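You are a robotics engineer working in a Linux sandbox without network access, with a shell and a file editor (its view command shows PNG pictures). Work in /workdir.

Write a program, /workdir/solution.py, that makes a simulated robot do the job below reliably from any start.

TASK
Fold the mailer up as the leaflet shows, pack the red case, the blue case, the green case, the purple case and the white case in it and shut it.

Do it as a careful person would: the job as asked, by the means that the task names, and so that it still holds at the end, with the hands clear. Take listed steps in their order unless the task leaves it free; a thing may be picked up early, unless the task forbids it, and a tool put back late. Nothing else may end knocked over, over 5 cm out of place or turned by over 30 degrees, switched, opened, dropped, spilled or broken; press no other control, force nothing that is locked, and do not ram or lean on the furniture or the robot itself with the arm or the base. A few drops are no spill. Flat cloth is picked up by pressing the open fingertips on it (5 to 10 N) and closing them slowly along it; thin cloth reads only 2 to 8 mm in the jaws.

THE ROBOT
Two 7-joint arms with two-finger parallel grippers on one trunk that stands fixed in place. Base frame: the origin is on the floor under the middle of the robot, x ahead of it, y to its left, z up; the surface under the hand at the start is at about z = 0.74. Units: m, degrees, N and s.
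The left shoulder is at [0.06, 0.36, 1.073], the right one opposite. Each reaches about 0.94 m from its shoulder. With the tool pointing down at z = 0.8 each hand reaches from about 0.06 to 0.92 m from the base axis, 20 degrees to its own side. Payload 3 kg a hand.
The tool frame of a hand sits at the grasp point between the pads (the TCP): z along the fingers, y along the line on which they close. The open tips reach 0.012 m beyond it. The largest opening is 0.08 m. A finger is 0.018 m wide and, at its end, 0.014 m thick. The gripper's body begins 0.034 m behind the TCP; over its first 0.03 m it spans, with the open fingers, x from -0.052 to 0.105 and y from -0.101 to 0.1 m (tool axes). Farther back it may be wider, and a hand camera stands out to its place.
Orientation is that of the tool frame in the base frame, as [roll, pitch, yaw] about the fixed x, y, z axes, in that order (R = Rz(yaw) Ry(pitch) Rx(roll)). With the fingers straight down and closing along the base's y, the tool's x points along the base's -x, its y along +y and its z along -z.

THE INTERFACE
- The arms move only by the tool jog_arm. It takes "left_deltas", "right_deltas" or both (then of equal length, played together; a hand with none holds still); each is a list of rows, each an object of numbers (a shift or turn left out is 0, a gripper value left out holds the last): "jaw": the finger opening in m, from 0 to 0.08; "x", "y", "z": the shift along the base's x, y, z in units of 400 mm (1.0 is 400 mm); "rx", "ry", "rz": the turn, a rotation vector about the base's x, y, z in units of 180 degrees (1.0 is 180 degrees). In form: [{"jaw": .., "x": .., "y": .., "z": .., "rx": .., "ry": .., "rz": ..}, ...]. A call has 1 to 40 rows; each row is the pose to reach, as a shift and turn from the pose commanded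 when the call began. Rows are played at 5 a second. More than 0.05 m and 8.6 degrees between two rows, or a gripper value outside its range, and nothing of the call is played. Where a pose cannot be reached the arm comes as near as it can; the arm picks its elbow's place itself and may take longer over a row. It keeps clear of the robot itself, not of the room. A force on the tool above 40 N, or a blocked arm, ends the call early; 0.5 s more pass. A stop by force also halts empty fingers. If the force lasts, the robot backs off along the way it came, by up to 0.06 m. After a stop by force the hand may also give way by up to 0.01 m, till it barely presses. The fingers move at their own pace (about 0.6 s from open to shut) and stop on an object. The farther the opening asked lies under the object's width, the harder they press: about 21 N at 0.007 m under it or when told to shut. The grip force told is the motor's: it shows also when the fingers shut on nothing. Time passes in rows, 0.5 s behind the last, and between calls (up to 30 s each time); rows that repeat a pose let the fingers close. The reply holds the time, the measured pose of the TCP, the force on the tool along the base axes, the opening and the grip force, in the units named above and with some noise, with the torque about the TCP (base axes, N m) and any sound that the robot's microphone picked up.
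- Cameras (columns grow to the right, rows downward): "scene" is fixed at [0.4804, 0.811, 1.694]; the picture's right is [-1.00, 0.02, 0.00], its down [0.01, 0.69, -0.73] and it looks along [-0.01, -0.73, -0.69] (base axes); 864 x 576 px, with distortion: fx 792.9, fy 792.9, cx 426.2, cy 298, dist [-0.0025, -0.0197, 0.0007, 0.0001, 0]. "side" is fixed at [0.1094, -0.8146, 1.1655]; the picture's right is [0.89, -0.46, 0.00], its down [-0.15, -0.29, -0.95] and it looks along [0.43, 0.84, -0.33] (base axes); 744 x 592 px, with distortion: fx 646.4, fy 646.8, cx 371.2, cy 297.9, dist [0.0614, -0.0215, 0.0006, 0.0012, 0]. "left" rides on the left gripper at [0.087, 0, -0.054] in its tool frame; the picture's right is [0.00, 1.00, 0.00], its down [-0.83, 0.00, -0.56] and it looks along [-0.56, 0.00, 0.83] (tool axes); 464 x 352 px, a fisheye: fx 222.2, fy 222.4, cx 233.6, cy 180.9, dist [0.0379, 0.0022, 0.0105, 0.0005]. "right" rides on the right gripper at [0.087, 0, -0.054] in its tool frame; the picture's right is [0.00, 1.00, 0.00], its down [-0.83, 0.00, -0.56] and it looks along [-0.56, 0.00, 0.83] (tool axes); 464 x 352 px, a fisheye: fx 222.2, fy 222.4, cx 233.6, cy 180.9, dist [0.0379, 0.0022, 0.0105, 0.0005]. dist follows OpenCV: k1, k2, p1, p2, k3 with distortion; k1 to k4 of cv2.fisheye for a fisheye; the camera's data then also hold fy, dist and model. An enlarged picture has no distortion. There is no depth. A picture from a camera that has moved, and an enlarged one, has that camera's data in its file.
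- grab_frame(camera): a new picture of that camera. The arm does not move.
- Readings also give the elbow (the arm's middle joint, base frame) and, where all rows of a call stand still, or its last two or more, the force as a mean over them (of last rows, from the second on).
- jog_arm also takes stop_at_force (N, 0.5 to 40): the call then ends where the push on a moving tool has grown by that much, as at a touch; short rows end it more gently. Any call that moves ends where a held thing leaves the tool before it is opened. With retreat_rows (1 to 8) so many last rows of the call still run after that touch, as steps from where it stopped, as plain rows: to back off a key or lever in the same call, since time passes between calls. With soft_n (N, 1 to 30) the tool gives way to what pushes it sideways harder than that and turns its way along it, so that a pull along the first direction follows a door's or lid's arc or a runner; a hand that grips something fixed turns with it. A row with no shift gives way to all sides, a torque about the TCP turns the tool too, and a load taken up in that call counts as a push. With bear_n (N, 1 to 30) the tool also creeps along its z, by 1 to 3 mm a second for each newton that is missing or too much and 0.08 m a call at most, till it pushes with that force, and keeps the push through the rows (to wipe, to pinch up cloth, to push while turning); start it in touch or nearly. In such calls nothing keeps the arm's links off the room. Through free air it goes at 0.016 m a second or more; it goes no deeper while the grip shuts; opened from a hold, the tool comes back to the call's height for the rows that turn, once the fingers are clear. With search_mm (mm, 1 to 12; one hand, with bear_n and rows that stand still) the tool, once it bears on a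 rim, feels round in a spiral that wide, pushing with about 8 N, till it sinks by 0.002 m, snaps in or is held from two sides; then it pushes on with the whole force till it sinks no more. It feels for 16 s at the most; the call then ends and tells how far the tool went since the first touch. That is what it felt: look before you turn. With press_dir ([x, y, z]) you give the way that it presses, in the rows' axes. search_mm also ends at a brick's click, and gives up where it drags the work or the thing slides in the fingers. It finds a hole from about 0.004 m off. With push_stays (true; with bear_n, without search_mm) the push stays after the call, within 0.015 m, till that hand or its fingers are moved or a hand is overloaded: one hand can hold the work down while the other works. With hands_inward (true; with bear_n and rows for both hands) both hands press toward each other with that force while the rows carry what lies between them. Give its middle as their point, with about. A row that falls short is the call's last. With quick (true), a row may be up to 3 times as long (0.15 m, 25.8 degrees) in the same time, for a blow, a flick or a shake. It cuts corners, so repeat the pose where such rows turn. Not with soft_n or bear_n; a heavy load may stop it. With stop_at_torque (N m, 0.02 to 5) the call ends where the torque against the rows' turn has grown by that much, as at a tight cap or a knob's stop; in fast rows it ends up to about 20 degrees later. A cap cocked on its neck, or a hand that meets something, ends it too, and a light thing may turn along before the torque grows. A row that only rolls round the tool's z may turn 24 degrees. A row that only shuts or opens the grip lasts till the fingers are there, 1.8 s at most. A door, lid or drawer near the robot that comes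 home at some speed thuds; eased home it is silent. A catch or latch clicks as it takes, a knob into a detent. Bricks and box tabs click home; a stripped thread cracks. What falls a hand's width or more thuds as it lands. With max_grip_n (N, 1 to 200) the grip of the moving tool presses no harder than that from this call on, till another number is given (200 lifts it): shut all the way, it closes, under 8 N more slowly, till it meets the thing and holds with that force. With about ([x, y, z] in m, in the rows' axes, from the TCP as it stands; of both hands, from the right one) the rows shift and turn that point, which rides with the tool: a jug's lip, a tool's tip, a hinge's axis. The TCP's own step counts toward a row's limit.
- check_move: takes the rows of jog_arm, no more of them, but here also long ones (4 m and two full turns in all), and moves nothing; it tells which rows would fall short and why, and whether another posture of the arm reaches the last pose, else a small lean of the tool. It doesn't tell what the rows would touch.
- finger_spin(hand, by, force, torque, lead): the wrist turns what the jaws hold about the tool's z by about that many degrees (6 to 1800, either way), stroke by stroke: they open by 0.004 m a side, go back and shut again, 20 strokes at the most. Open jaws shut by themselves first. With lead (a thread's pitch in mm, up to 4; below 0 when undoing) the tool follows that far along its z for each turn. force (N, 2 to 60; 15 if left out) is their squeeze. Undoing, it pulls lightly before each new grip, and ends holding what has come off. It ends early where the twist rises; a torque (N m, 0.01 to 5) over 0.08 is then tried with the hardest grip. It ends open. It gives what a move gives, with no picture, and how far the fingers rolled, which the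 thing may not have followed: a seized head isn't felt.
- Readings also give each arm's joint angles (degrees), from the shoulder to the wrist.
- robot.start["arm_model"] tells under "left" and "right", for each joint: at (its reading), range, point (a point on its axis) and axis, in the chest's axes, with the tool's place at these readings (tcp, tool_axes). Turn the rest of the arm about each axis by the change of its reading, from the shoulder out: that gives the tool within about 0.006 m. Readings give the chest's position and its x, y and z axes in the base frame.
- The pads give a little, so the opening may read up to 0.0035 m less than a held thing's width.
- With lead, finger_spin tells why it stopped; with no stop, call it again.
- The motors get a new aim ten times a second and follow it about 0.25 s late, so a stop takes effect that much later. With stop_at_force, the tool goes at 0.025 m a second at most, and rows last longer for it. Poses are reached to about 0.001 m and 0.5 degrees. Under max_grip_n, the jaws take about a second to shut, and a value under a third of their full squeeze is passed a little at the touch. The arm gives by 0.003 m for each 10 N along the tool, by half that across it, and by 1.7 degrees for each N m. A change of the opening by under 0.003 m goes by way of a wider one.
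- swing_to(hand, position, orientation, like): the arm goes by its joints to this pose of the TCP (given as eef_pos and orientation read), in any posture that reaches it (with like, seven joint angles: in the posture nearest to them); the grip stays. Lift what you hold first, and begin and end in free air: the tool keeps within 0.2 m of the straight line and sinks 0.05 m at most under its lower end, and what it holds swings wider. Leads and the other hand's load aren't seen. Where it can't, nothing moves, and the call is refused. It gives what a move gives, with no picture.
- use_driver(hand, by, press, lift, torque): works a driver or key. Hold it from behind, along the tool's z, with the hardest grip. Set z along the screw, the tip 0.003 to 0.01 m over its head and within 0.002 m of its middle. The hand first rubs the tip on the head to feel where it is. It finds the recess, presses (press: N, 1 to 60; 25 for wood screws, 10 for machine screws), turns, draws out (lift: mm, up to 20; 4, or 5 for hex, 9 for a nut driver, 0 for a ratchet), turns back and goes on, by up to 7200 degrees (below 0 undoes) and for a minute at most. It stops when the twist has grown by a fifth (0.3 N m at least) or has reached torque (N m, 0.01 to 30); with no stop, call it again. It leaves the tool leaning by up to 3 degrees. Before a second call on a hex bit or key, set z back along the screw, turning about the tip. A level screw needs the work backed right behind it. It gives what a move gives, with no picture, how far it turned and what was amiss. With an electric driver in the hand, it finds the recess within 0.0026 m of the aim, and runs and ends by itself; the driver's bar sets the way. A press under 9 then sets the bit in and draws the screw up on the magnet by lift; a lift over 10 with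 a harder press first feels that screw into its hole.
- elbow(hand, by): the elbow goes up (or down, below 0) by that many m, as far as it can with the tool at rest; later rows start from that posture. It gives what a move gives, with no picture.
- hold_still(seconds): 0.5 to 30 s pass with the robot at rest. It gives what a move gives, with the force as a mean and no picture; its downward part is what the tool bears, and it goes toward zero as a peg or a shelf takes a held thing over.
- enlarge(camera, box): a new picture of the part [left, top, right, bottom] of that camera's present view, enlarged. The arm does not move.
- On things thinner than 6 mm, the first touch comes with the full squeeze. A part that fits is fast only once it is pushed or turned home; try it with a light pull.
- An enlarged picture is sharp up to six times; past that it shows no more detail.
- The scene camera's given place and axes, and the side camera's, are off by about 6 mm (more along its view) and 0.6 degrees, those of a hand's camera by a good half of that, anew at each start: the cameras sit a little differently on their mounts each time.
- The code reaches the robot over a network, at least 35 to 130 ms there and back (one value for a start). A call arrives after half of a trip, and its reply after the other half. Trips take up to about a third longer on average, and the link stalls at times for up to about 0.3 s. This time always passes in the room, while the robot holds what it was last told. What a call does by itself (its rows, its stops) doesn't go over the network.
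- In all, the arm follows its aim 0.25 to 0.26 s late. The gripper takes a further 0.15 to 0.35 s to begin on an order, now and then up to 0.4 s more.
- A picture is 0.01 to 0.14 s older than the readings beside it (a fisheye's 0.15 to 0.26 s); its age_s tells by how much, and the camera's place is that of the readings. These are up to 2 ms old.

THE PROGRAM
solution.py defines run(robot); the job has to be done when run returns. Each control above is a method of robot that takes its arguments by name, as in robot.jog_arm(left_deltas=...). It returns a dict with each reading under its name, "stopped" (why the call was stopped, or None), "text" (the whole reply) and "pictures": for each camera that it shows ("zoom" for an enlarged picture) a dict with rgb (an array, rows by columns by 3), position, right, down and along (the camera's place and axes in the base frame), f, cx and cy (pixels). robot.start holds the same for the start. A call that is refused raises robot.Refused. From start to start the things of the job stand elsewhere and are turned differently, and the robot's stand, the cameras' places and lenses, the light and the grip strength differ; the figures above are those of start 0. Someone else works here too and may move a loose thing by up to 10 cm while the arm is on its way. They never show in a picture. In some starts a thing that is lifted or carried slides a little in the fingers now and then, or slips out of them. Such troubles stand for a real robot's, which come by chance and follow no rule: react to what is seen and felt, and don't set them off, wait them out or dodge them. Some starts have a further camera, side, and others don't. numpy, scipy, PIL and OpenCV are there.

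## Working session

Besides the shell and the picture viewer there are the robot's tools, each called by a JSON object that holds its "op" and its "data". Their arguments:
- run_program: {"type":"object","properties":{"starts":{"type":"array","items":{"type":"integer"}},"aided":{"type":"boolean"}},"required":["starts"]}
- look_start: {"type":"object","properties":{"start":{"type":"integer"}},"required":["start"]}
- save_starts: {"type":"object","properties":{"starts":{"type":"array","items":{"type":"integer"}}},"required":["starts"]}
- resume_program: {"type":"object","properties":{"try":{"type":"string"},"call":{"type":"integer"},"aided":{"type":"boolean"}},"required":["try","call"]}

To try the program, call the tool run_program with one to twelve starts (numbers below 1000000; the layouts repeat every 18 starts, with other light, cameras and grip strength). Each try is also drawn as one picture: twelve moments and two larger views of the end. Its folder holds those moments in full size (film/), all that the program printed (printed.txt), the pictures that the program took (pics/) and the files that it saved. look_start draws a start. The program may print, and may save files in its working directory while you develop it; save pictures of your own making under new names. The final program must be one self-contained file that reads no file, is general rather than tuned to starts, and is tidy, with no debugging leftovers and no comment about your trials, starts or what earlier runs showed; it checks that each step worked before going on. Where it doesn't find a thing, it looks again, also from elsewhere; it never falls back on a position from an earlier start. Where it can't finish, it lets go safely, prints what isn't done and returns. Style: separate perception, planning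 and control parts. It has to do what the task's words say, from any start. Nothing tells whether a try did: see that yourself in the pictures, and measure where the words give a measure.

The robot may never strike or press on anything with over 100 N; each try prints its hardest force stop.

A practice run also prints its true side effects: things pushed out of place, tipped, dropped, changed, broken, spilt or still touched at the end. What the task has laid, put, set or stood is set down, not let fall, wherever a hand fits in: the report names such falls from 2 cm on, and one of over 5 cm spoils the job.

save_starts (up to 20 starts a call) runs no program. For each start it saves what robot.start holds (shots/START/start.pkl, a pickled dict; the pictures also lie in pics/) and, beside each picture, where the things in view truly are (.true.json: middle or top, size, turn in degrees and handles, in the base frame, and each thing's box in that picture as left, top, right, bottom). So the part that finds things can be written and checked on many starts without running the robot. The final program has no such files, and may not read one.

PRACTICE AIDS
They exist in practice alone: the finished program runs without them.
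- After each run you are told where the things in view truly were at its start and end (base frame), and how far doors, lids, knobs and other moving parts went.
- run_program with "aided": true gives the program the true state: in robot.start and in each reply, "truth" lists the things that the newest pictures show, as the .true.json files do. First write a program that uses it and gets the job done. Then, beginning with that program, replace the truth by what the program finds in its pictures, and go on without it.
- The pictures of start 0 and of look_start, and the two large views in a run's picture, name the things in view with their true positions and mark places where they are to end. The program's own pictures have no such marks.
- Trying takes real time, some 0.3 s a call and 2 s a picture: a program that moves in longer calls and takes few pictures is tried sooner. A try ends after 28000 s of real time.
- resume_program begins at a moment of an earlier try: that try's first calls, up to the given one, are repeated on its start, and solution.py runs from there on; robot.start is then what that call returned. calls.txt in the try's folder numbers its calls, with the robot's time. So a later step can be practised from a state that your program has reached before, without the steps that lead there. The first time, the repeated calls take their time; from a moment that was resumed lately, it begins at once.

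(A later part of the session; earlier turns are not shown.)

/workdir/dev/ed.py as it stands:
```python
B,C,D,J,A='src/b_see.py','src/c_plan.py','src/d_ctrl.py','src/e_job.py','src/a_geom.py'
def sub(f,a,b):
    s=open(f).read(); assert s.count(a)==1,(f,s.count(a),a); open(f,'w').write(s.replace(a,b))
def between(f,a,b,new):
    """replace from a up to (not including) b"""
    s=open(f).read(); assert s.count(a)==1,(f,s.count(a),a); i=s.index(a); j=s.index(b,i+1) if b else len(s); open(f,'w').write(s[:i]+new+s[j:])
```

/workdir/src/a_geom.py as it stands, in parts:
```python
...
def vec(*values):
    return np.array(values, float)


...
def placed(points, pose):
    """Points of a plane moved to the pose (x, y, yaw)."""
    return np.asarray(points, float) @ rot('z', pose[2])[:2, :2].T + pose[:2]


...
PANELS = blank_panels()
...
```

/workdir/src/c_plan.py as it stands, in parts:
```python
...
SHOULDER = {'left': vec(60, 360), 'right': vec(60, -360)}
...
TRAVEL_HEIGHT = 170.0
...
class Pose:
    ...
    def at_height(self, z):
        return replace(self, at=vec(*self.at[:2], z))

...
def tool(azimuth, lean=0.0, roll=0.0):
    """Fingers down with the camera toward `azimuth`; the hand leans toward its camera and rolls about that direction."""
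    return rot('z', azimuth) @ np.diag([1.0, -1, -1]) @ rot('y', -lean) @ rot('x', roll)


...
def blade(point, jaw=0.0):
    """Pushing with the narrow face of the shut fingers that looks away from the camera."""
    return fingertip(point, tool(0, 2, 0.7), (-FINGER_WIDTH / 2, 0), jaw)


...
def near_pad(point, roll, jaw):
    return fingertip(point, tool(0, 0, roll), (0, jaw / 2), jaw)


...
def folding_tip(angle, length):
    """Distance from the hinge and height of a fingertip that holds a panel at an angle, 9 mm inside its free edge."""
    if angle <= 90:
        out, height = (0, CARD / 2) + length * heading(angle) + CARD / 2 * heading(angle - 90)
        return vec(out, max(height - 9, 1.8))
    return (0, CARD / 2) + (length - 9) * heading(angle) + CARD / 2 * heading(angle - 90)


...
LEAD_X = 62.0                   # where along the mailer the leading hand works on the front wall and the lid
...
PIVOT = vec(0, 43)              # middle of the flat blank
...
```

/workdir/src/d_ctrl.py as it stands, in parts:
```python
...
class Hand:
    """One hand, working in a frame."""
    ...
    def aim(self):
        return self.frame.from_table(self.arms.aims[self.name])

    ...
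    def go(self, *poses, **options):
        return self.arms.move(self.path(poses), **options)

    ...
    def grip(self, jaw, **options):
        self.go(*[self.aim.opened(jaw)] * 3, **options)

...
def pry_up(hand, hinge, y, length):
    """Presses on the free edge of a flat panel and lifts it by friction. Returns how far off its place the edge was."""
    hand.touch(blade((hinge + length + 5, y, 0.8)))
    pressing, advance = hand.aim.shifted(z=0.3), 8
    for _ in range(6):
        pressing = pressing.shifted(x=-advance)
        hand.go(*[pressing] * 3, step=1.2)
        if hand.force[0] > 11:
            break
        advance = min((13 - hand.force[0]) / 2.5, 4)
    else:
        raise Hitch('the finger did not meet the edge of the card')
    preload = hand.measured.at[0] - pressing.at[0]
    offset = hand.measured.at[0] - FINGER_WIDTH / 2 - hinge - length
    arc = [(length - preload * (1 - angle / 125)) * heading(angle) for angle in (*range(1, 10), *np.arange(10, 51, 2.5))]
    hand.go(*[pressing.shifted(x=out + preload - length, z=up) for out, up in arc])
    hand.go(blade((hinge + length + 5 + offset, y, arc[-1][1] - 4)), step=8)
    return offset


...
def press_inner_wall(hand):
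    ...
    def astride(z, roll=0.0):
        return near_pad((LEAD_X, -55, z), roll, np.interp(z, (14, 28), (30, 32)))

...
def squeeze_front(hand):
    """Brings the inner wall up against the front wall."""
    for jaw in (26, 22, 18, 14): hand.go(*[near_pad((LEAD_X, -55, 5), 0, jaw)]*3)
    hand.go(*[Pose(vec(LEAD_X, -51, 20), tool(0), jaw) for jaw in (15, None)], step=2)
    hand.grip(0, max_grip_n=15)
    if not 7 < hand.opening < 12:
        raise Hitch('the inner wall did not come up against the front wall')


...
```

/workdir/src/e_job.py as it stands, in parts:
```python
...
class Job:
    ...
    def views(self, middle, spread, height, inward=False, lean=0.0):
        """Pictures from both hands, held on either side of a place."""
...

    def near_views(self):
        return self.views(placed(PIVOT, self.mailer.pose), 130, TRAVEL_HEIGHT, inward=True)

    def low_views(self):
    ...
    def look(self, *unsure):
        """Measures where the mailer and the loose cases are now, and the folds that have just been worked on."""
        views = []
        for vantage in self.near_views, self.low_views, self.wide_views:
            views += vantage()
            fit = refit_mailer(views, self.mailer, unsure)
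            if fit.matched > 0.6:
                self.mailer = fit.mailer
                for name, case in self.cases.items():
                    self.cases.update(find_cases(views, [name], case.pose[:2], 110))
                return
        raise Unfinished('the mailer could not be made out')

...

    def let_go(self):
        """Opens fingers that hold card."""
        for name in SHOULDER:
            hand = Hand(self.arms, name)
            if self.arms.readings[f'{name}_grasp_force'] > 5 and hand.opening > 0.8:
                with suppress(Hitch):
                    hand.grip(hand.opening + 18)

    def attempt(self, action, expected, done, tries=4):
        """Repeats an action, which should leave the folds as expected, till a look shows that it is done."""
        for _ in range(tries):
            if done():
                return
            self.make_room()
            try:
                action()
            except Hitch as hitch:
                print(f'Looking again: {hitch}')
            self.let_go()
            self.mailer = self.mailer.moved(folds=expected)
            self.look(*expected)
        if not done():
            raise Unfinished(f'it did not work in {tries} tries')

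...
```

{"op": "run_program", "data": {"starts": [0,4,13], "aided": true}}

```text
start 0: the program ran to its end; ended at 397 s after 158 calls; force stops 0; side effects: none; picture: runs/065_start0/film.png
truly, at the start (base frame, m): mailer middle [0.489, -0.114, 0.741], turned -69.0 degrees; red case middle [0.492, 0.09, 0.753], turned -16.0 degrees; mailer inside top [0.49, -0.113, 0.743], turned -69.0 degrees; blue case middle [0.728, 0.063, 0.753], turned -87.0 degrees; green case middle [0.41, 0.102, 0.753], turned -126.0 degrees; purple case middle [0.701, -0.251, 0.753], turned 151.0 degrees; white case middle [0.586, -0.29, 0.753], turned -14.0 degrees; wooden cloth tray middle [0.564, -0.42, 0.76], turned -90.0 degrees; casting flask middle [0.734, 0.38, 0.816], turned 90.0 degrees; mailer right side middle [0.53, -0.221, 0.741], turned to 0.0 degrees (shut 90.0, open 0.0); mailer right front ear middle [0.459, -0.248, 0.741], turned to 0.0 degrees (shut 90.0, open 0.0); mailer right back ear middle [0.599, -0.194, 0.741], turned to 0.0 degrees (shut 90.0, open 0.0); mailer left lid wing middle [0.589, 0.037, 0.741], turned to 0.0 degrees (shut 90.0, open 0.0); claw ring pattern middle [0.561, 0.387, 0.766], turned -99.0 degrees; mailer right lid wing middle [0.664, -0.159, 0.741], turned to 0.0 degrees (shut 90.0, open 0.0); mailer left back ear middle [0.517, 0.02, 0.741], turned to 0.0 degrees (shut 90.0, open 0.0)
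truly, at the end (base frame, m): mailer middle [0.465, -0.071, 0.742], turned -84.0 degrees; red case middle [0.506, 0.12, 0.753], turned 0.0 degrees; mailer inside top [0.467, -0.071, 0.743], turned -84.0 degrees; blue case middle [0.728, 0.063, 0.753], turned -87.0 degrees; green case middle [0.41, 0.102, 0.753], turned -126.0 degrees; purple case middle [0.701, -0.251, 0.753], turned 151.0 degrees; white case middle [0.586, -0.29, 0.753], turned -14.0 degrees; mailer left side middle [0.456, 0.025, 0.76], turned to 91.9 degrees (shut 90.0, open 0.0); mailer right side middle [0.475, -0.167, 0.76], turned to 90.3 degrees (shut 90.0, open 0.0); mailer left back ear middle [0.512, 0.009, 0.759], turned to 89.0 degrees (shut 90.0, open 0.0); mailer right back ear middle [0.526, -0.14, 0.76], turned to 87.9 degrees (shut 90.0, open 0.0); mailer right front ear middle [0.418, -0.149, 0.76], turned to 86.9 degrees (shut 90.0, open 0.0); mailer left front ear middle [0.405, -0.003, 0.759], turned to 88.1 degrees (shut 90.0, open 0.0); mailer inner wall middle [0.392, -0.078, 0.795], turned to 1.4 degrees (shut 90.0, open 0.0); mailer left lid wing middle [0.602, 0.048, 0.742], turned to 0.2 degrees (shut 90.0, open 0.0); mailer wall top middle [0.387, -0.078, 0.774], turned to 47.6 degrees (shut 90.0, open 0.0)
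truly, parts that move: mailer right side turns from 90 (shut) to 0 (open) degrees: 0 at the start, 0 to 155.7 on the way, 90.3 at the end; mailer right front ear turns from 90 (shut) to 0 (open) degrees: 0 at the start, -63.7 to 151.2 on the way, 86.9 at the end; mailer right back ear turns from 90 (shut) to 0 (open) degrees: 0 at the start, -63.7 to 152.2 on the way, 87.9 at the end; mailer left lid wing turns from 90 (shut) to 0 (open) degrees: 0 at the start, 0 to 0.2 on the way, 0.2 at the end; mailer right lid wing turns from 90 (shut) to 0 (open) degrees: 0 at the start, 0 to 0 on the way, 0 at the end; mailer left back ear turns from 90 (shut) to 0 (open) degrees: 0 at the start, -69 to 154.3 on the way, 89 at the end; mailer back wall turns from 90 (shut) to 0 (open) degrees: -0 at the start, -0 to 1.7 on the way, 0.1 at the end; mailer lid turns from 90 (shut) to 0 (open) degrees: -0 at the start, -0.1 to 0.1 on the way, -0.1 at the end
Looking again: the inner wall would not go down
FAILED it did not work in 1 tries

start 4: the program ran to its end; ended at 438 s after 178 calls; force stops 0; side effects: none; picture: runs/065_start4/film.png
truly, at the start (base frame, m): mailer middle [0.547, 0.011, 0.741], turned -76.0 degrees; red case middle [0.559, 0.287, 0.753], turned -109.0 degrees; mailer inside top [0.549, 0.012, 0.743], turned -76.0 degrees; blue case middle [0.748, 0.236, 0.753], turned 63.0 degrees; green case middle [0.633, 0.238, 0.753], turned -141.0 degrees; purple case middle [0.435, -0.18, 0.753], turned -25.0 degrees; white case middle [0.752, -0.123, 0.753], turned 8.0 degrees; mailer right back ear middle [0.647, -0.083, 0.741], turned to 0.0 degrees (shut 90.0, open 0.0); mailer right side middle [0.575, -0.101, 0.741],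 turned to 0.0 degrees (shut 90.0, open 0.0); mailer right lid wing middle [0.716, -0.056, 0.741], turned to 0.0 degrees (shut 90.0, open 0.0); wooden cloth tray middle [0.564, -0.32, 0.76], turned -90.0 degrees; mailer right front ear middle [0.501, -0.118, 0.741], turned to 0.0 degrees (shut 90.0, open 0.0); mailer back wall middle [0.621, 0.029, 0.741], turned to -0.0 degrees (shut 90.0, open 0.0); mailer lid middle [0.689, 0.045, 0.741], turned to -0.0 degrees (shut 90.0, open 0.0); casting flask middle [0.734, 0.48, 0.816], turned 90.0 degrees; mailer lid flap middle [0.752, 0.061, 0.741], turned to 0.0 degrees (shut 90.0, open 0.0)
truly, at the end (base frame, m): mailer middle [0.469, 0.035, 0.741], turned -97.0 degrees; red case middle [0.559, 0.287, 0.753], turned -109.0 degrees; mailer inside top [0.471, 0.035, 0.743], turned -97.0 degrees; blue case middle [0.748, 0.236, 0.753], turned 63.0 degrees; green case middle [0.633, 0.238, 0.753], turned -141.0 degrees; purple case middle [0.435, -0.18, 0.753], turned -25.0 degrees; white case middle [0.752, -0.123, 0.753], turned 8.0 degrees; mailer right side middle [0.457, -0.06, 0.76], turned to 91.4 degrees (shut 90.0, open 0.0); mailer left side middle [0.481, 0.131, 0.76], turned to 90.3 degrees (shut 90.0, open 0.0); mailer right back ear middle [0.514, -0.046, 0.759], turned to 86.6 degrees (shut 90.0, open 0.0); mailer left front ear middle [0.425, 0.115, 0.76], turned to 87.9 degrees (shut 90.0, open 0.0); mailer left back ear middle [0.529, 0.104, 0.76], turned to 96.6 degrees (shut 90.0, open 0.0); mailer right front ear middle [0.406, -0.031, 0.759], turned to 87.8 degrees (shut 90.0, open 0.0); mailer inner wall middle [0.395, 0.045, 0.796], turned to 1.3 degrees (shut 90.0, open 0.0); mailer right lid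 wing middle [0.602, -0.088, 0.742], turned to 0.2 degrees (shut 90.0, open 0.0); mailer wall top middle [0.391, 0.045, 0.774], turned to 45.7 degrees (shut 90.0, open 0.0)
truly, parts that move: mailer right back ear turns from 90 (shut) to 0 (open) degrees: 0 at the start, -65.3 to 150.1 on the way, 86.6 at the end; mailer right side turns from 90 (shut) to 0 (open) degrees: 0 at the start, 0 to 156.2 on the way, 91.4 at the end; mailer right lid wing turns from 90 (shut) to 0 (open) degrees: 0 at the start, 0 to 0.2 on the way, 0.2 at the end; mailer right front ear turns from 90 (shut) to 0 (open) degrees: 0 at the start, -65.4 to 151.3 on the way, 87.8 at the end; mailer back wall turns from 90 (shut) to 0 (open) degrees: -0 at the start, -0 to 1.5 on the way, 0.1 at the end; mailer lid turns from 90 (shut) to 0 (open) degrees: -0 at the start, -0.2 to -0 on the way, -0.1 at the end; mailer lid flap turns from 90 (shut) to 0 (open) degrees: 0 at the start, 0 to 0 on the way, -0 at the end; mailer left back ear turns from 90 (shut) to 0 (open) degrees: 0 at the start, -55.2 to 166.9 on the way, 96.6 at the end
Looking again: the finger slipped over the edge of the card
Looking again: the inner wall would not go down
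FAILED it did not work in 1 tries

start 13: the program ran to its end; ended at 454 s after 186 calls; force stops 0; side effects: none; picture: runs/065_start13/film.png
truly, at the start (base frame, m): mailer middle [0.659, -0.095, 0.741], turned -107.0 degrees; red case middle [0.594, 0.107, 0.753], turned -44.0 degrees; mailer inside top [0.661, -0.095, 0.743], turned -107.0 degrees; blue case middle [0.77, 0.106, 0.753], turned -120.0 degrees; green case middle [0.7, 0.118, 0.753], turned -161.0 degrees; purple case middle [0.859, -0.291, 0.753], turned -78.0 degrees; white case middle [0.731, -0.323, 0.753], turned -137.0 degrees; mailer right side middle [0.625, -0.205, 0.741], turned to 0.0 degrees (shut 90.0, open 0.0); mailer right back ear middle [0.696, -0.227, 0.741], turned to 0.0 degrees (shut 90.0, open 0.0); mailer right front ear middle [0.552, -0.182, 0.741], turned to 0.0 degrees (shut 90.0, open 0.0); mailer right lid wing middle [0.769, -0.239, 0.741], turned to 0.0 degrees (shut 90.0, open 0.0); mailer left front ear middle [0.62, 0.037, 0.741], turned to 0.0 degrees (shut 90.0, open 0.0); wooden cloth tray middle [0.714, -0.47, 0.76], turned -90.0 degrees; mailer back wall middle [0.731, -0.117, 0.741], turned to -0.0 degrees (shut 90.0, open 0.0); mailer front wall middle [0.587, -0.073, 0.741], turned to -0.0 degrees (shut 90.0, open 0.0); mailer wall top middle [0.566, -0.066, 0.741], turned to -0.0 degrees (shut 90.0, open 0.0)
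truly, at the end (base frame, m): mailer middle [0.613, -0.085, 0.741], turned -90.0 degrees; red case middle [0.594, 0.107, 0.753], turned -44.0 degrees; mailer inside top [0.614, -0.085, 0.743], turned -90.0 degrees; blue case middle [0.784, 0.12, 0.753], turned -129.0 degrees; green case middle [0.7, 0.118, 0.753], turned -161.0 degrees; purple case middle [0.859, -0.291, 0.753], turned -78.0 degrees; white case middle [0.731, -0.323, 0.753], turned -137.0 degrees; mailer left side middle [0.613, 0.011, 0.76], turned to 88.8 degrees (shut 90.0, open 0.0); mailer left back ear middle [0.664, -0.01, 0.76], turned to 95.9 degrees (shut 90.0, open 0.0); mailer right side middle [0.612, -0.182, 0.76], turned to 91.2 degrees (shut 90.0, open 0.0); mailer right back ear middle [0.665, -0.161, 0.759], turned to 90.3 degrees (shut 90.0, open 0.0); mailer left front ear middle [0.558, -0.011, 0.76], turned to 85.8 degrees (shut 90.0, open 0.0); mailer right front ear middle [0.558, -0.158, 0.759], turned to 87.6 degrees (shut 90.0, open 0.0); mailer inner wall middle [0.539, -0.085, 0.795], turned to 1.3 degrees (shut 90.0, open 0.0); mailer left lid wing middle [0.761, 0.019, 0.742], turned to 0.2 degrees (shut 90.0, open 0.0); mailer right lid wing middle [0.76, -0.192, 0.742], turned to 0.1 degrees (shut 90.0, open 0.0)
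truly, parts that move: mailer right side turns from 90 (shut) to 0 (open) degrees: 0 at the start, 0 to 157.1 on the way, 91.2 at the end; mailer right back ear turns from 90 (shut) to 0 (open) degrees: 0 at the start, -68.1 to 156.6 on the way, 90.3 at the end; mailer right front ear turns from 90 (shut) to 0 (open) degrees: 0 at the start, -68.2 to 151.6 on the way, 87.6 at the end; mailer right lid wing turns from 90 (shut) to 0 (open) degrees: 0 at the start, 0 to 0.1 on the way, 0.1 at the end; mailer left front ear turns from 90 (shut) to 0 (open) degrees: 0 at the start, -59.8 to 131.9 on the way, 85.8 at the end; mailer back wall turns from 90 (shut) to 0 (open) degrees: -0 at the start, -0 to 1.4 on the way, 0.1 at the end; mailer front wall turns from 90 (shut) to 0 (open) degrees: -0 at the start, -0 to 91.7 on the way, 90.7 at the end; mailer wall top turns from 90 (shut) to 0 (open) degrees: -0 at the start, -0 to 87.5 on the way, 87.5 at the end
Looking again: the finger slipped over the edge of the card
Looking again: the inner wall would not go down
FAILED it did not work in 1 tries
```

```bash
cd /workdir && ./lg 065
```

```text
== 065_start0
  mailer [ 488.1 -113.5  -69.2] edge [350.   0.   0.] station [435. -70. -90.] lead 1
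  PRINT Looking again: the inner wall would not go down
#### FAILED it did not work in 1 tries
  PRINT FAILED it did not work in 1 tries
  TRUE fw=91 wt=48 iw=1 bw=0 l=-0 f=-0 s+=90 fe+=87 be+=88 w+=0 s-=92 fe-=88 be-=89 w-=0 | r[-186.   61.   13.] b[-106.  276.   13.] g[-178.  -37.   13.] p[204. 216.  13.] w[230.  97.  13.]
== 065_start13
  mailer [ 658.7  -95.3 -107.1] edge [500.   0.   0.] station [585. -80. -90.] lead 1
  PRINT Looking again: the finger slipped over the edge of the card
  PRINT Looking again: the inner wall would not go down
#### FAILED it did not work in 1 tries
  PRINT FAILED it did not work in 1 tries
  TRUE fw=91 wt=88 iw=1 bw=0 l=-0 f=0 s+=91 fe+=88 be+=90 w+=0 s-=89 fe-=86 be-=96 w-=0 | r[-192.  -19.   13.] b[-205.  171.   13.] g[-203.   87.   13.] p[206. 246.  13.] w[238. 118.  13.]
== 065_start4
  mailer [547.6  11.3 -76.6] edge [350.   0.   0.] station [435.  35. -90.] lead -1
  PRINT Looking again: the finger slipped over the edge of the card
  PRINT Looking again: the inner wall would not go down
#### FAILED it did not work in 1 tries
  PRINT FAILED it did not work in 1 tries
  TRUE fw=91 wt=46 iw=1 bw=0 l=-0 f=-0 s+=91 fe+=88 be+=87 w+=0 s-=90 fe-=88 be-=97 w-=0 | r[-261.   59.   13.] b[-234.  252.   13.] g[-221.  138.   13.] p[218.  -8.  13.] w[122. 300.  13.]
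```

```bash
cd /workdir && ./lg 065_start4 '4' 'lower|touch<|travel<travel' | cut -c1-200; ./lg 065_start0 4 'lower|touch<|travel<travel' | head -16; grep -B12 'slipped' runs/065_start4/log.txt | cut -c1-150 | head -14;  grep -B8 'slipped' runs/065_start13/log.txt | cut -c1-150 | head -9
```

```text
== 065_start4
#### 4 folding and latching the front wall (call 148, 367 s)
150 373s swing_elbow<pin J[[30, -5, -11, 146, -2, 39, -70], [-28, 32, 63, 125, -35, 40, -30]] | 
154 382s pin<pin_card |r -64,85.2,15.8 F-6,-6,26 j79.8 | 
157 392s raise_front<fold_front |l 62,-166.8,-5.0 F-0,-0,0 j27.9 |r y84.6 F27 |  touch
158 398s raise_front<fold_front |l 63,-147.0,49.8 F1,-2,-1 j27.4 |r y85.6 F27 | fw=29 wt=9 iw=8 M0.1,1.5,-93 t1
159 402s raise_front<fold_front |l 62,-80.4,79.0 F-1,-2,0 j27.4 |r y84.5 F28 | fw=90 wt=7 iw=6
160 408s wait<raise_front |r y86.7 F27 | 
161 410s raise_front<fold_front |l 63,-68.2,75.5 F3,-6,1 j27.1 |r y84.6 F27 | wt=19 iw=12 fe-=107
162 412s raise_front<fold_front |l 63,-59.1,68.2 F1,-5,2 j27.1 |r y84.6 F28 | wt=38
163 414s raise_front<fold_front |l 63,-54.3,62.3 F4,-10,11 j26.5 |r y84.6 F28 | wt=50
164 416s raise_front<fold_front |l 62,-49.4,50.2 F1,-4,6 j27.6 |r y84.6 F27 | wt=81 iw=9 s-=90 fe-=95
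165 418s press_inner_wall<fold_front |l 62,-42.8,55.3 F-0,-3,3 j32.5 |r y84.5 F28 | wt=69 iw=6
166 419s press_inner_wall<fold_front |l 62,-39.8,51.9 F-0,-4,15 j32.5 |r y84.6 F27 | wt=80
167 421s press_inner_wall<fold_front |l 62,-43.1,55.6 F-1,-2,2 j32.5 |r y84.5 F27 | wt=69 fe-=90
168 423s press_inner_wall<fold_front |l 61,-40.1,51.8 F2,-3,16 j32.5 |r y84.5 F27 | wt=81
169 424s press_inner_wall<fold_front |l 62,-42.7,55.1 F0,-3,4 j32.8 |r y84.5 F27 | wt=70
170 426s press_inner_wall<fold_front |l 62,-40.3,51.9 F0,-1,15 j32.9 |r y84.5 F28 | wt=80
171 428s press_inner_wall<fold_front |l 62,-42.7,56.2 F0,-1,4 j32.6 |r y84.5 F28 | wt=68
172 430s press_inner_wall<fold_front |l 62,-39.8,51.8 F2,-4,14 j32.6 |r y84.5 F27 | wt=81
173 431s press_inner_wall<fold_front |l 62,-42.9,55.3 F-1,-1,3 j32.9 |r y84.5 F27 | wt=70
174 433s press_inner_wall<fold_front |l 62,-40.1,52.0 F-1,-3,15 j32.2 |r y84.5 F27 | wt=81
  PRINT Looking again: the inner wall would not go down
175 436s travel<views |l -131,34.6,171.5 F-1,1,-0 j79.9 |r 129,50.4,164.6 F0,-1,-0 j79.6 | wt=46 iw=1 fe-=88 M0.6,29.8,-97 t0
178 438s swing_elbow<raise_elbows J[[10, 1, 14, 144, 0, 35, -65], [11, 8, 20, 138, -4, 35, -55]] | 
  FIT 2v matched 0.98 cpu 1.8 err [ 0.   0.6 -0.6] fw=52/91 wt=49/46 iw=-1/1
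== 065_start0
#### 4 folding and latching the front wall (call 125, 317 s)
127 324s swing_elbow<pin J[[-21, 35, 60, 120, -36, 42, -30], [7, -8, 8, 149, 2, 38, -77]] | 
131 332s pin<pin_card |l -64,85.3,15.8 F-5,-5,25 j79.6 | 
134 344s raise_front<fold_front |l y85.3 F29 |r 62,-165.1,-4.4 F0,-1,-0 j27.3 |  touch
135 349s raise_front<fold_front |l y85.9 F28 |r 63,-145.6,50.6 F-0,-3,-2 j27.0 | fw=28 wt=10 iw=8 M1.4,1.5,-90 t2
136 353s raise_front<fold_front |l y85.1 F28 |r 62,-80.1,79.8 F-0,-2,-1 j27.3 | fw=89 wt=7 iw=6 fe+=90 M1.3,0.7,-90 t0
137 359s wait<raise_front |l y86.5 F27 |r y-78.7 F2 | 
138 361s raise_front<fold_front |l y85.2 F27 |r 62,-67.7,76.3 F0,-5,3 j26.6 | fw=91 wt=17 iw=12 fe+=100
139 363s raise_front<fold_front |l y85.1 F28 |r 62,-58.0,69.6 F0,-4,3 j26.6 | wt=37 s+=90 fe+=104
140 365s raise_front<fold_front |l y85.2 F28 |r 62,-52.2,60.1 F1,-2,4 j27.5 | wt=56
141 367s raise_front<fold_front |l y85.1 F29 |r 62,-49.1,50.3 F1,-2,6 j27.5 | wt=79 iw=10
142 369s press_inner_wall<fold_front |l y85.1 F29 |r 62,-43.1,55.3 F0,-2,3 j32.4 | wt=69 iw=6 fe+=95
143 370s press_inner_wall<fold_front |l y85.1 F29 |r 62,-40.0,52.1 F1,-3,13 j32.6 | wt=80
144 372s press_inner_wall<fold_front |l y85.1 F28 |r 62,-38.5,50.0 F1,-4,26 j32.7 | wt=87
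145 374s press_inner_wall<fold_front |l y85.1 F29 |r 62,-42.9,55.0 F-0,-1,3 j32.2 | wt=70 fe+=90
14 24s touch<pin |l -64,0.4,16.6 F-1,1,-0 j56.2 |  touch
15 27s pin<pin_card |l -64,0.6,15.9 F-6,-5,25 j56.2 | 
16 29s travel<travel |l y0.6 F29 |r 145,-0.9,58.2 F1,0,-0 j0.0 | 
17 31s lower<touch |l y0.5 F28 |r 149,-1.5,16.4 F-0,-0,1 j0.0 | 
18 33s touch<pry_up |l y0.5 F28 |r 149,-0.8,12.8 F1,1,1 j0.0 |  touch
19 36s pry_up<fold_panel |l y0.5 F28 |r 143,-1.6,13.0 F4,-0,1 j0.0 | 
20 37s pry_up<fold_panel |l y0.4 F28 |r 143,-1.6,13.1 F12,-1,1 j0.0 | 
21 43s pry_up<fold_panel |l y0.5 F28 |r 128,-1.1,39.1 F-0,-1,-0 j0.0 | s+=4 M0.9,0.5,-76 t0
22 44s pry_up<fold_panel |l y0.4 F28 |r 149,-0.7,33.6 F-0,0,0 j0.0 | 
23 46s fold_panel<fold_sides |l y0.5 F28 |r 146,-1.3,14.0 F2,-0,0 j0.0 | 
24 50s fold_panel<fold_sides |l y0.6 F29 |r 101,0.0,49.5 F1,-6,19 j0.0 | s+=98
25 52s fold_panel<fold_sides |l y0.5 F29 |r 137,0.1,34.7 F1,0,1 j0.0 | s+=49
  PRINT Looking again: the finger slipped over the edge of the card
56 132s pry_up<fold_panel |l 142,-0.4,13.3 F4,0,-0 j0.0 |r y0.4 F28 | 
57 134s pry_up<fold_panel |l 142,-0.5,13.4 F9,0,-0 j0.0 |r y0.0 F28 | 
58 135s pry_up<fold_panel |l 142,0.4,13.4 F12,-1,-0 j0.0 |r y0.2 F28 |  M0.3,0.8,-107 t0
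59 141s pry_up<fold_panel |l 127,-0.4,39.2 F0,0,0 j0.0 |r y0.0 F27 | s-=3
60 142s pry_up<fold_panel |l 147,-0.8,34.2 F-0,1,-0 j0.0 |r y0.1 F28 | 
61 144s fold_panel<fold_sides |l 146,-1.3,15.0 F-0,1,-0 j0.0 |r y0.1 F27 | 
62 148s fold_panel<fold_sides |l 99,0.1,42.3 F0,0,0 j0.0 |r y0.1 F27 | s-=10
63 150s fold_panel<fold_sides |l 134,0.5,36.0 F1,-0,0 j0.0 |r y0.1 F27 | 
  PRINT Looking again: the finger slipped over the edge of the card
```

```bash
cd /workdir && cat > /tmp/e.py <<'EOF'
exec(open('dev/ed.py').read())
sub(C,"tool(0, 2, 0.7)","tool(0, -1, 0.6)")
sub(C,"max(height - 9, 1.8))","max(height - 9, 1.2))")
sub(D,"hinge + length + 5, y, 0.8)","hinge + length + 5, y, 0.2)")
sub(D,"return near_pad((LEAD_X, -55, z), roll, np.interp(z, (14, 28), (30, 32)))","return near_pad((LEAD_X, np.interp(z, (20, 32), (-57, -59.5)), z), roll, np.interp(z, (14, 28), (30, 34)))")
sub(D,"near_pad((LEAD_X, -55, 5), 0, jaw)","near_pad((LEAD_X, -57.5, 5), 0, jaw)")
sub(D,"vec(LEAD_X, -51, 20)","vec(LEAD_X, -52.5, 20)")
between(J,"    def let_go(self):","    def attempt(",'''    def let_go(self):
        """Opens fingers that hold card, and lifts the working hand off while the mailer is still held down."""
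        for name in SHOULDER:
            hand = Hand(self.arms, name)
            with suppress(Hitch):
                if self.arms.readings[f'{name}_grasp_force'] > 5 and hand.opening > 0.8:
                    hand.grip(hand.opening + 18)
                if self.arms.pinned and self.arms.pinned[0] != name:
                    hand.go(hand.aim.at_height(max(hand.aim.at[2], 110)), step=15)

''')
sub(J,"""    def near_views(self):
        return self.views(placed(PIVOT, self.mailer.pose), 130, TRAVEL_HEIGHT, inward=True)
""","""    def near_views(self, focus=PIVOT):
        return self.views(placed(focus, self.mailer.pose), 130, TRAVEL_HEIGHT, inward=True)
""")
sub(J,"        for vantage in self.near_views, self.low_views, self.wide_views:\n            views += vantage()","        focus = vec(0, np.clip(PANELS[unsure[0]].hinge[1], -40, 100)) if {'front wall', 'flap'} & set(unsure) else PIVOT\n        for vantage in partial(self.near_views, focus), self.low_views, self.wide_views:\n            views += vantage()")
EOF
python3 /tmp/e.py && ./mk dev 8
```

```text
(no output)
```

{"op": "run_program", "data": {"starts": [0,4,13], "aided": true}}

```text
start 0: the program ran to its end; ended at 426 s after 176 calls; force stops 0; side effects: none; picture: runs/066_start0/film.png
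truly, at the start (base frame, m): mailer middle [0.489, -0.114, 0.741], turned -69.0 degrees; red case middle [0.492, 0.09, 0.753], turned -16.0 degrees; mailer inside top [0.49, -0.113, 0.743], turned -69.0 degrees; blue case middle [0.728, 0.063, 0.753], turned -87.0 degrees; green case middle [0.41, 0.102, 0.753], turned -126.0 degrees; purple case middle [0.701, -0.251, 0.753], turned 151.0 degrees; white case middle [0.586, -0.29, 0.753], turned -14.0 degrees; wooden cloth tray middle [0.564, -0.42, 0.76], turned -90.0 degrees; casting flask middle [0.734, 0.38, 0.816], turned 90.0 degrees; mailer right side middle [0.53, -0.221, 0.741], turned to 0.0 degrees (shut 90.0, open 0.0); mailer right front ear middle [0.459, -0.248, 0.741], turned to 0.0 degrees (shut 90.0, open 0.0); mailer right back ear middle [0.599, -0.194, 0.741], turned to 0.0 degrees (shut 90.0, open 0.0); mailer left lid wing middle [0.589, 0.037, 0.741], turned to 0.0 degrees (shut 90.0, open 0.0); claw ring pattern middle [0.561, 0.387, 0.766], turned -99.0 degrees; mailer right lid wing middle [0.664, -0.159, 0.741], turned to 0.0 degrees (shut 90.0, open 0.0); mailer left back ear middle [0.517, 0.02, 0.741], turned to 0.0 degrees (shut 90.0, open 0.0)
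truly, at the end (base frame, m): mailer middle [0.43, -0.063, 0.742], turned -93.0 degrees; red case middle [0.488, 0.129, 0.753], turned -2.0 degrees; mailer inside top [0.432, -0.063, 0.743], turned -93.0 degrees; blue case middle [0.728, 0.063, 0.753], turned -87.0 degrees; green case middle [0.39, 0.138, 0.753], turned -92.0 degrees; purple case middle [0.701, -0.251, 0.753], turned 151.0 degrees; white case middle [0.586, -0.29, 0.753], turned -14.0 degrees; mailer right side middle [0.424, -0.159, 0.76], turned to 91.4 degrees (shut 90.0, open 0.0); mailer left front ear middle [0.38, 0.013, 0.76], turned to 87.3 degrees (shut 90.0, open 0.0); mailer left side middle [0.435, 0.033, 0.76], turned to 90.8 degrees (shut 90.0, open 0.0); mailer right front ear middle [0.372, -0.133, 0.759], turned to 87.8 degrees (shut 90.0, open 0.0); mailer inner wall middle [0.371, -0.06, 0.783], turned to 50.8 degrees (shut 90.0, open 0.0); mailer right back ear middle [0.48, -0.141, 0.759], turned to 87.5 degrees (shut 90.0, open 0.0); mailer left back ear middle [0.487, 0.009, 0.76], turned to 90.5 degrees (shut 90.0, open 0.0); mailer wall top middle [0.352, -0.059, 0.774], turned to 57.6 degrees (shut 90.0, open 0.0); mailer front wall middle [0.362, -0.059, 0.756], turned to 52.8 degrees (shut 90.0, open 0.0)
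truly, parts that move: mailer right side turns from 90 (shut) to 0 (open) degrees: 0 at the start, 0 to 156.5 on the way, 91.4 at the end; mailer right front ear turns from 90 (shut) to 0 (open) degrees: 0 at the start, -66.2 to 150.9 on the way, 87.8 at the end; mailer right back ear turns from 90 (shut) to 0 (open) degrees: 0 at the start, -66.2 to 151.2 on the way, 87.5 at the end; mailer left lid wing turns from 90 (shut) to 0 (open) degrees: 0 at the start, 0 to 0.3 on the way, 0.3 at the end; mailer right lid wing turns from 90 (shut) to 0 (open) degrees: 0 at the start, 0 to 0 on the way, 0 at the end; mailer left back ear turns from 90 (shut) to 0 (open) degrees: 0 at the start, -70.3 to 157.4 on the way, 90.5 at the end; mailer back wall turns from 90 (shut) to 0 (open) degrees: -0 at the start, -0.4 to 1.5 on the way, 0.1 at the end; mailer lid turns from 90 (shut) to 0 (open) degrees: -0 at the start, -0.1 to 0.1 on the way, -0.1 at the end
Looking again: the inner wall did not come up against the front wall
FAILED it did not work in 1 tries

start 4: the program ran to its end; ended at 882 s after 376 calls; force stops 0; side effects: none; picture: runs/066_start4/film.png
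truly, at the start (base frame, m): mailer middle [0.547, 0.011, 0.741], turned -76.0 degrees; red case middle [0.559, 0.287, 0.753], turned -109.0 degrees; mailer inside top [0.549, 0.012, 0.743], turned -76.0 degrees; blue case middle [0.748, 0.236, 0.753], turned 63.0 degrees; green case middle [0.633, 0.238, 0.753], turned -141.0 degrees; purple case middle [0.435, -0.18, 0.753], turned -25.0 degrees; white case middle [0.752, -0.123, 0.753], turned 8.0 degrees; mailer right back ear middle [0.647, -0.083, 0.741], turned to 0.0 degrees (shut 90.0, open 0.0); mailer right side middle [0.575, -0.101, 0.741], turned to 0.0 degrees (shut 90.0, open 0.0); mailer right lid wing middle [0.716, -0.056, 0.741], turned to 0.0 degrees (shut 90.0, open 0.0); wooden cloth tray middle [0.564, -0.32, 0.76], turned -90.0 degrees; mailer right front ear middle [0.501, -0.118, 0.741], turned to 0.0 degrees (shut 90.0, open 0.0); mailer back wall middle [0.621, 0.029, 0.741], turned to -0.0 degrees (shut 90.0, open 0.0); mailer lid middle [0.689, 0.045, 0.741], turned to -0.0 degrees (shut 90.0, open 0.0); casting flask middle [0.734, 0.48, 0.816], turned 90.0 degrees; mailer lid flap middle [0.752, 0.061, 0.741], turned to 0.0 degrees (shut 90.0, open 0.0)
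truly, at the end (base frame, m): mailer middle [0.412, 0.043, 0.741], turned -85.0 degrees; red case middle [0.435, 0.091, 0.756], turned 5.0 degrees; mailer inside top [0.413, 0.043, 0.743], turned -85.0 degrees; blue case middle [0.393, 0.087, 0.756], turned 95.0 degrees; green case middle [0.444, -0.001, 0.756], turned -85.0 degrees; purple case middle [0.399, -0.002, 0.756], turned -86.0 degrees; white case middle [0.418, 0.044, 0.756], turned 94.0 degrees; mailer lid flap middle [0.487, 0.05, 0.88], turned to 64.0 degrees (shut 90.0, open 0.0); mailer left lid wing middle [0.474, 0.14, 0.825], turned to 94.2 degrees (shut 90.0, open 0.0); mailer lid middle [0.495, 0.05, 0.822], turned to 34.6 degrees (shut 90.0, open 0.0); mailer right lid wing middle [0.491, -0.041, 0.825], turned to 94.4 degrees (shut 90.0, open 0.0); mailer left back ear middle [0.458, 0.123, 0.76], turned to 90.1 degrees (shut 90.0, open 0.0); mailer back wall middle [0.48, 0.049, 0.756], turned to 50.9 degrees (shut 90.0, open 0.0); mailer right back ear middle [0.472, -0.027, 0.759], turned to 87.4 degrees (shut 90.0, open 0.0); mailer left side middle [0.403, 0.139, 0.76], turned to 90.3 degrees (shut 90.0, open 0.0); mailer right side middle [0.42, -0.053, 0.76], turned to 91.1 degrees (shut 90.0, open 0.0)
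truly, parts that move: mailer right back ear turns from 90 (shut) to 0 (open) degrees: 0 at the start, -64.3 to 152 on the way, 87.4 at the end; mailer right side turns from 90 (shut) to 0 (open) degrees: 0 at the start, 0 to 155.9 on the way, 91.1 at the end; mailer right lid wing turns from 90 (shut) to 0 (open) degrees: 0 at the start, 0 to 158.5 on the way, 94.4 at the end; mailer right front ear turns from 90 (shut) to 0 (open) degrees: 0 at the start, -64.3 to 150.6 on the way, 89.5 at the end; mailer back wall turns from 90 (shut) to 0 (open) degrees: -0 at the start, -4.8 to 84.5 on the way, 50.9 at the end; mailer lid turns from 90 (shut) to 0 (open) degrees: -0 at the start, -1 to 66.7 on the way, 34.6 at the end; mailer lid flap turns from 90 (shut) to 0 (open) degrees: 0 at the start, 0 to 115.8 on the way, 64 at the end; mailer left back ear turns from 90 (shut) to 0 (open) degrees: 0 at the start, -66.6 to 162.5 on the way, 90.1 at the end
Looking again: the inner wall did not come up against the front wall
Looking again: the finger slipped over the edge of the card
Looking again: something was in the way of the fingers
Looking again: a pose was out of reach
FAILED the mailer could not be made out

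start 13: the program ran to its end; ended at 408 s after 168 calls; force stops 0; side effects: none; picture: runs/066_start13/film.png
truly, at the start (base frame, m): mailer middle [0.659, -0.095, 0.741], turned -107.0 degrees; red case middle [0.594, 0.107, 0.753], turned -44.0 degrees; mailer inside top [0.661, -0.095, 0.743], turned -107.0 degrees; blue case middle [0.77, 0.106, 0.753], turned -120.0 degrees; green case middle [0.7, 0.118, 0.753], turned -161.0 degrees; purple case middle [0.859, -0.291, 0.753], turned -78.0 degrees; white case middle [0.731, -0.323, 0.753], turned -137.0 degrees; mailer right side middle [0.625, -0.205, 0.741], turned to 0.0 degrees (shut 90.0, open 0.0); mailer right back ear middle [0.696, -0.227, 0.741], turned to 0.0 degrees (shut 90.0, open 0.0); mailer right front ear middle [0.552, -0.182, 0.741], turned to 0.0 degrees (shut 90.0, open 0.0); mailer right lid wing middle [0.769, -0.239, 0.741], turned to 0.0 degrees (shut 90.0, open 0.0); mailer left front ear middle [0.62, 0.037, 0.741], turned to 0.0 degrees (shut 90.0, open 0.0); wooden cloth tray middle [0.714, -0.47, 0.76], turned -90.0 degrees; mailer back wall middle [0.731, -0.117, 0.741], turned to -0.0 degrees (shut 90.0, open 0.0); mailer front wall middle [0.587, -0.073, 0.741], turned to -0.0 degrees (shut 90.0, open 0.0); mailer wall top middle [0.566, -0.066, 0.741], turned to -0.0 degrees (shut 90.0, open 0.0)
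truly, at the end (base frame, m): mailer middle [0.591, -0.081, 0.741], turned -89.0 degrees; red case middle [0.594, 0.107, 0.753], turned -44.0 degrees; mailer inside top [0.592, -0.081, 0.743], turned -89.0 degrees; blue case middle [0.785, 0.121, 0.753], turned 90.0 degrees; green case middle [0.7, 0.118, 0.753], turned -161.0 degrees; purple case middle [0.859, -0.291, 0.753], turned -78.0 degrees; white case middle [0.731, -0.323, 0.753], turned -137.0 degrees; mailer left side middle [0.589, 0.015, 0.76], turned to 90.2 degrees (shut 90.0, open 0.0); mailer left front ear middle [0.535, -0.008, 0.76], turned to 86.9 degrees (shut 90.0, open 0.0); mailer right side middle [0.592, -0.178, 0.76], turned to 90.3 degrees (shut 90.0, open 0.0); mailer right front ear middle [0.537, -0.156, 0.76], turned to 87.0 degrees (shut 90.0, open 0.0); mailer inner wall middle [0.53, -0.082, 0.785], turned to 44.3 degrees (shut 90.0, open 0.0); mailer left back ear middle [0.643, -0.005, 0.76], turned to 88.8 degrees (shut 90.0, open 0.0); mailer wall top middle [0.513, -0.082, 0.774], turned to 57.6 degrees (shut 90.0, open 0.0); mailer right back ear middle [0.644, -0.156, 0.76], turned to 92.1 degrees (shut 90.0, open 0.0); mailer front wall middle [0.523, -0.082, 0.756], turned to 52.7 degrees (shut 90.0, open 0.0)
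truly, parts that move: mailer right side turns from 90 (shut) to 0 (open) degrees: 0 at the start, 0 to 156.3 on the way, 90.3 at the end; mailer right back ear turns from 90 (shut) to 0 (open) degrees: 0 at the start, -65.5 to 159.9 on the way, 92.1 at the end; mailer right front ear turns from 90 (shut) to 0 (open) degrees: 0 at the start, -65.5 to 144.5 on the way, 87 at the end; mailer right lid wing turns from 90 (shut) to 0 (open) degrees: 0 at the start, 0 to 0 on the way, 0 at the end; mailer left front ear turns from 90 (shut) to 0 (open) degrees: 0 at the start, -54.9 to 148.4 on the way, 86.9 at the end; mailer back wall turns from 90 (shut) to 0 (open) degrees: -0 at the start, -0.3 to 1.2 on the way, 0.1 at the end; mailer front wall turns from 90 (shut) to 0 (open) degrees: -0 at the start, -0 to 91.4 on the way, 52.7 at the end; mailer wall top turns from 90 (shut) to 0 (open) degrees: -0 at the start, -0 to 98.6 on the way, 57.6 at the end
Looking again: the inner wall did not come up against the front wall
FAILED it did not work in 1 tries
```

```bash
cd /workdir && ./lg 066
```

```text
== 066_start0
  mailer [ 488.  -113.3  -69.2] edge [343.4 -12.   -2. ] station [426.8 -59.9 -92. ] lead 1
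162 401s press_inner_wall<fold_front |l y84.9 F30 |r 62,-40.9,23.5 F0,4,3 j30.9 | iw=43 stopped in row 6 (right hand): the held thing left the tool; the commanded pose is now the measured one
  PRINT Looking again: the inner wall did not come up against the front wall
#### FAILED it did not work in 1 tries
  PRINT FAILED it did not work in 1 tries
  TRUE fw=53 wt=58 iw=51 bw=0 l=-0 f=-0 s+=91 fe+=88 be+=88 w+=0 s-=91 fe-=87 be-=90 w-=0 | r[-195.   48.   13.] b[-141.  291.   13.] g[-199.  -50.   13.] p[174. 280.  13.] w[219. 168.  13.]
== 066_start13
  mailer [ 658.6  -95.4 -107.2] edge [500.   0.   0.] station [585. -80. -90.] lead 1
156 390s squeeze_front<fold_front |l y84.5 F27 |r 62,-42.2,19.4 F-0,-1,5 j28.6 | iw=51 fe+=90 stopped in row 3 (right hand): the held thing left the tool; the commanded pose is now the measured one
  PRINT Looking again: the inner wall did not come up against the front wall
#### FAILED it did not work in 1 tries
  PRINT FAILED it did not work in 1 tries
  TRUE fw=53 wt=58 iw=44 bw=0 l=-0 f=0 s+=90 fe+=87 be+=92 w+=0 s-=90 fe-=87 be-=89 w-=0 | r[-188.    6.   13.] b[-199.  197.   13.] g[-197.  112.   13.] p[215. 264.  13.] w[244. 136.  13.]
== 066_start4
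  mailer [547.7  11.2 -76.7] edge [350.   0.   0.] station [435.  40. -90.] lead -1
141 356s press_inner_wall<fold_front |l 62,-43.1,30.2 F-1,-5,10 j30.3 |r y85.3 F28 | iw=40 fe-=90 stopped in row 6 (left hand): the held thing left the tool; the commanded pose is now the measured one
  PRINT Looking again: the inner wall did not come up against the front wall
  PRINT Looking again: the finger slipped over the edge of the card
  PRINT Looking again: something was in the way of the fingers
305 730s travel<approach |l -110,422.6,172.3 F-0,-0,-1 j52.0 |r 106,-12.7,199.2 F-0,-1,-1 j44.4 |  left hand OOR: row 17 (row 17: the arm is stretched; short by 0.014 m and 3.0 degrees)
  PRINT Looking again: a pose was out of reach
354 830s tuck_flap<shut |l 61,-19.1,72.0 F0,1,5 j52.3 | l=57 f=116 M0.7,-7.0,-92 t0 stopped in row 3 (left hand): the held thing left the tool; the commanded pose is now the measured one
356 833s tuck_flap<shut |l 62,-17.1,69.0 F0,2,11 j51.6 | f=75 M0.5,-9.0,-91 t0 stopped in row 3 (left hand): the held thing left the tool; the commanded pose is now the measured one
#### FAILED the mailer could not be made out
  PRINT FAILED the mailer could not be made out
  TRUE fw=89 wt=83 iw=96 bw=51 l=35 f=64 s+=91 fe+=90 be+=87 w+=94 s-=90 fe-=90 be-=90 w-=94 | r[-46.  27.  16.] b[-45. -15.  16.] g[47. 28. 16.] p[ 44. -17.  16.] w[-0.  6. 16.]
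```

```bash
cd /workdir && for s in 4 0 13; do ./lg 066_start$s '4' 'lower|touch<|travel<travel|swing|pin<|raise_front' | cut -c1-170 | sed 's/<fold_front//; s/press_inner_wall/piw/; s/|[lr] y8[0-9.]* F[0-9]* //'; done
```

```text
== 066_start4
#### 4 folding and latching the front wall (call 119, 295 s)
136 346s piw |l 62,-46.4,54.6 F0,-2,3 j33.7 | wt=70 iw=5 fe-=92
137 348s piw |l 62,-43.3,48.0 F2,-2,4 j33.7 | wt=87 iw=8
138 350s piw |l 61,-41.2,42.2 F1,-1,5 j33.7 | wt=97 iw=11
139 351s piw |l 62,-40.5,39.5 F-1,-4,8 j33.9 | iw=14
140 353s piw |l 62,-40.7,35.2 F-0,-3,7 j34.0 | iw=23
141 356s piw |l 62,-43.1,30.2 F-1,-5,10 j30.3 | iw=40 fe-=90 stopped in row 6 (left hand): the held thing left the tool; the commande
142 358s piw |l 62,-42.5,20.6 F1,2,4 j30.0 | iw=47
143 360s piw |l 62,-42.0,17.6 F-0,2,2 j30.4 | 
144 361s squeeze_front |l 62,-45.2,15.9 F-3,4,-0 j26.0 | iw=56
145 362s squeeze_front |l 62,-46.4,16.1 F-3,5,0 j24.4 | iw=60
146 363s squeeze_front |l 61,-48.0,17.5 F-4,5,0 j22.2 | wt=90 iw=70
147 365s squeeze_front |l 61,-50.8,17.2 F-4,5,0 j17.4 | wt=78 iw=89
148 367s squeeze_front |l 61,-51.9,18.6 F-5,7,-4 j15.9 | wt=75 iw=94
149 368s grip<squeeze_front |l 61,-53.1,18.3 F-4,5,-2 j12.9 | wt=71 iw=103 M-0.5,-1.2,-92 t1
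  PRINT Looking again: the inner wall did not come up against the front wall
150 371s grip<let_go |l 388,107.1,17.3 F-0,0,-0 j31.2 |r y-24.5 F28 | wt=79 iw=100
151 373s let_go |l 389,108.4,108.6 F0,1,0 j31.2 |r y-24.5 F27 | 
152 376s travel<views |l -132,-46.0,168.6 F-0,0,-1 j79.4 |r 130,-34.6,162.6 F0,-1,0 j80.2 | fe+=90
  FIT 2v matched 0.99 cpu 1.8 err [ 0.  -0.1 -0.4] fw=89/89 wt=81/80 iw=97/99
== 066_start0
#### 4 folding and latching the front wall (call 139, 338 s)
156 390s piw |r 62,-47.2,55.1 F1,-2,2 j34.1 | wt=67 iw=6 fe+=91
157 392s piw |r 62,-43.8,48.3 F1,-0,4 j34.3 | wt=87 iw=8
158 394s piw |r 62,-41.5,43.0 F1,0,5 j34.3 | wt=98 iw=10
159 395s piw |r 62,-40.1,39.5 F1,2,6 j33.7 | iw=16
160 397s piw |r 61,-39.5,35.7 F-1,3,6 j32.5 | iw=23
161 400s piw |r 61,-40.6,28.4 F-0,3,3 j31.5 | iw=36
162 401s piw |r 62,-40.9,23.5 F0,4,3 j30.9 | iw=43 stopped in row 6 (right hand): the held thing left the tool; the commanded pose is
163 403s piw |r 62,-41.5,17.4 F-0,3,2 j30.9 | iw=48
164 404s squeeze_front |r 62,-44.0,16.3 F-1,4,0 j27.2 | fw=89 iw=54
165 406s squeeze_front |r 61,-45.6,16.2 F-2,5,0 j25.2 | iw=59
166 408s squeeze_front |r 61,-47.9,16.7 F-2,4,0 j21.8 | wt=89 iw=72
167 410s squeeze_front |r 60,-49.1,17.5 F-2,6,0 j19.3 | wt=82 iw=82 M-0.6,-0.5,-93 t0
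168 411s squeeze_front |r 60,-49.9,18.8 F-4,8,-3 j17.8 | wt=79 iw=87
169 412s grip<squeeze_front |r 60,-51.0,19.1 F-3,7,-2 j15.9 | wt=75 iw=94
  PRINT Looking again: the inner wall did not come up against the front wall
170 415s grip<let_go |l y-3.9 F29 |r 376,-121.1,19.1 F2,-0,-0 j34.5 | fw=87 iw=81
171 416s let_go |l y-3.9 F28 |r 374,-122.4,109.4 F0,-0,-0 j34.0 | wt=58 iw=51 fe+=88
172 420s travel<views |l -130,-47.1,165.5 F-1,-1,0 j79.7 |r 129,-33.0,169.3 F0,0,-1 j79.6 | fw=53
  FIT 2v matched 0.96 cpu 2.0 err [-1.5  0.2 -0.5] fw=54/53 wt=60/58 iw=48/51
== 066_start13
#### 4 folding and latching the front wall (call 131, 326 s)
148 377s piw |r 63,-46.7,54.6 F0,-2,2 j33.5 | wt=69 iw=6
149 379s piw |r 62,-43.0,47.1 F0,-0,4 j33.8 | wt=89 iw=8
150 381s piw |r 62,-40.1,42.6 F1,-0,5 j33.2 | wt=97 iw=11 s+=90
151 382s piw |r 62,-39.6,39.5 F0,-1,7 j33.2 | iw=16
152 384s piw |r 62,-39.4,35.3 F0,0,7 j32.9 | iw=23
153 386s piw |r 61,-40.6,29.9 F1,-2,8 j30.4 | iw=34
154 388s piw |r 62,-40.5,23.4 F-1,-2,7 j30.9 | iw=42
155 389s piw |r 63,-40.9,19.6 F-1,-0,5 j30.8 | iw=46
156 390s squeeze_front |r 62,-42.2,19.4 F-0,-1,5 j28.6 | iw=51 fe+=90 stopped in row 3 (right hand): the held thing left the tool; the commanded p
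157 392s squeeze_front |r 62,-44.8,18.9 F1,5,5 j24.3 | iw=57
158 393s squeeze_front |r 61,-46.8,19.2 F-1,6,4 j23.4 | iw=60
159 394s squeeze_front |r 61,-47.4,19.1 F-1,8,3 j22.7 | wt=94 iw=63
160 396s squeeze_front |r 60,-51.6,20.0 F-3,7,0 j18.3 | wt=82 iw=83 M-1.4,-1.3,-89 t0
161 397s grip<squeeze_front |r 60,-50.8,19.9 F-2,6,0 j18.0 | 
  PRINT Looking again: the inner wall did not come up against the front wall
162 399s grip<let_go |l y-16.5 F29 |r 542,-143.9,21.1 F2,0,1 j35.7 | fw=87 iw=72
163 401s let_go |l y-16.5 F26 |r 540,-145.5,107.7 F-0,-2,-0 j35.9 | wt=58 iw=44 fe+=87
164 403s travel<views |l -129,-37.4,159.3 F-0,-1,-0 j80.2 |r 129,-42.8,171.0 F0,0,-0 j79.9 | fw=53
  FIT 2v matched 0.99 cpu 1.5 err [-0.9 -0.1 -0.3] fw=53/53 wt=52/58 iw=51/44
```

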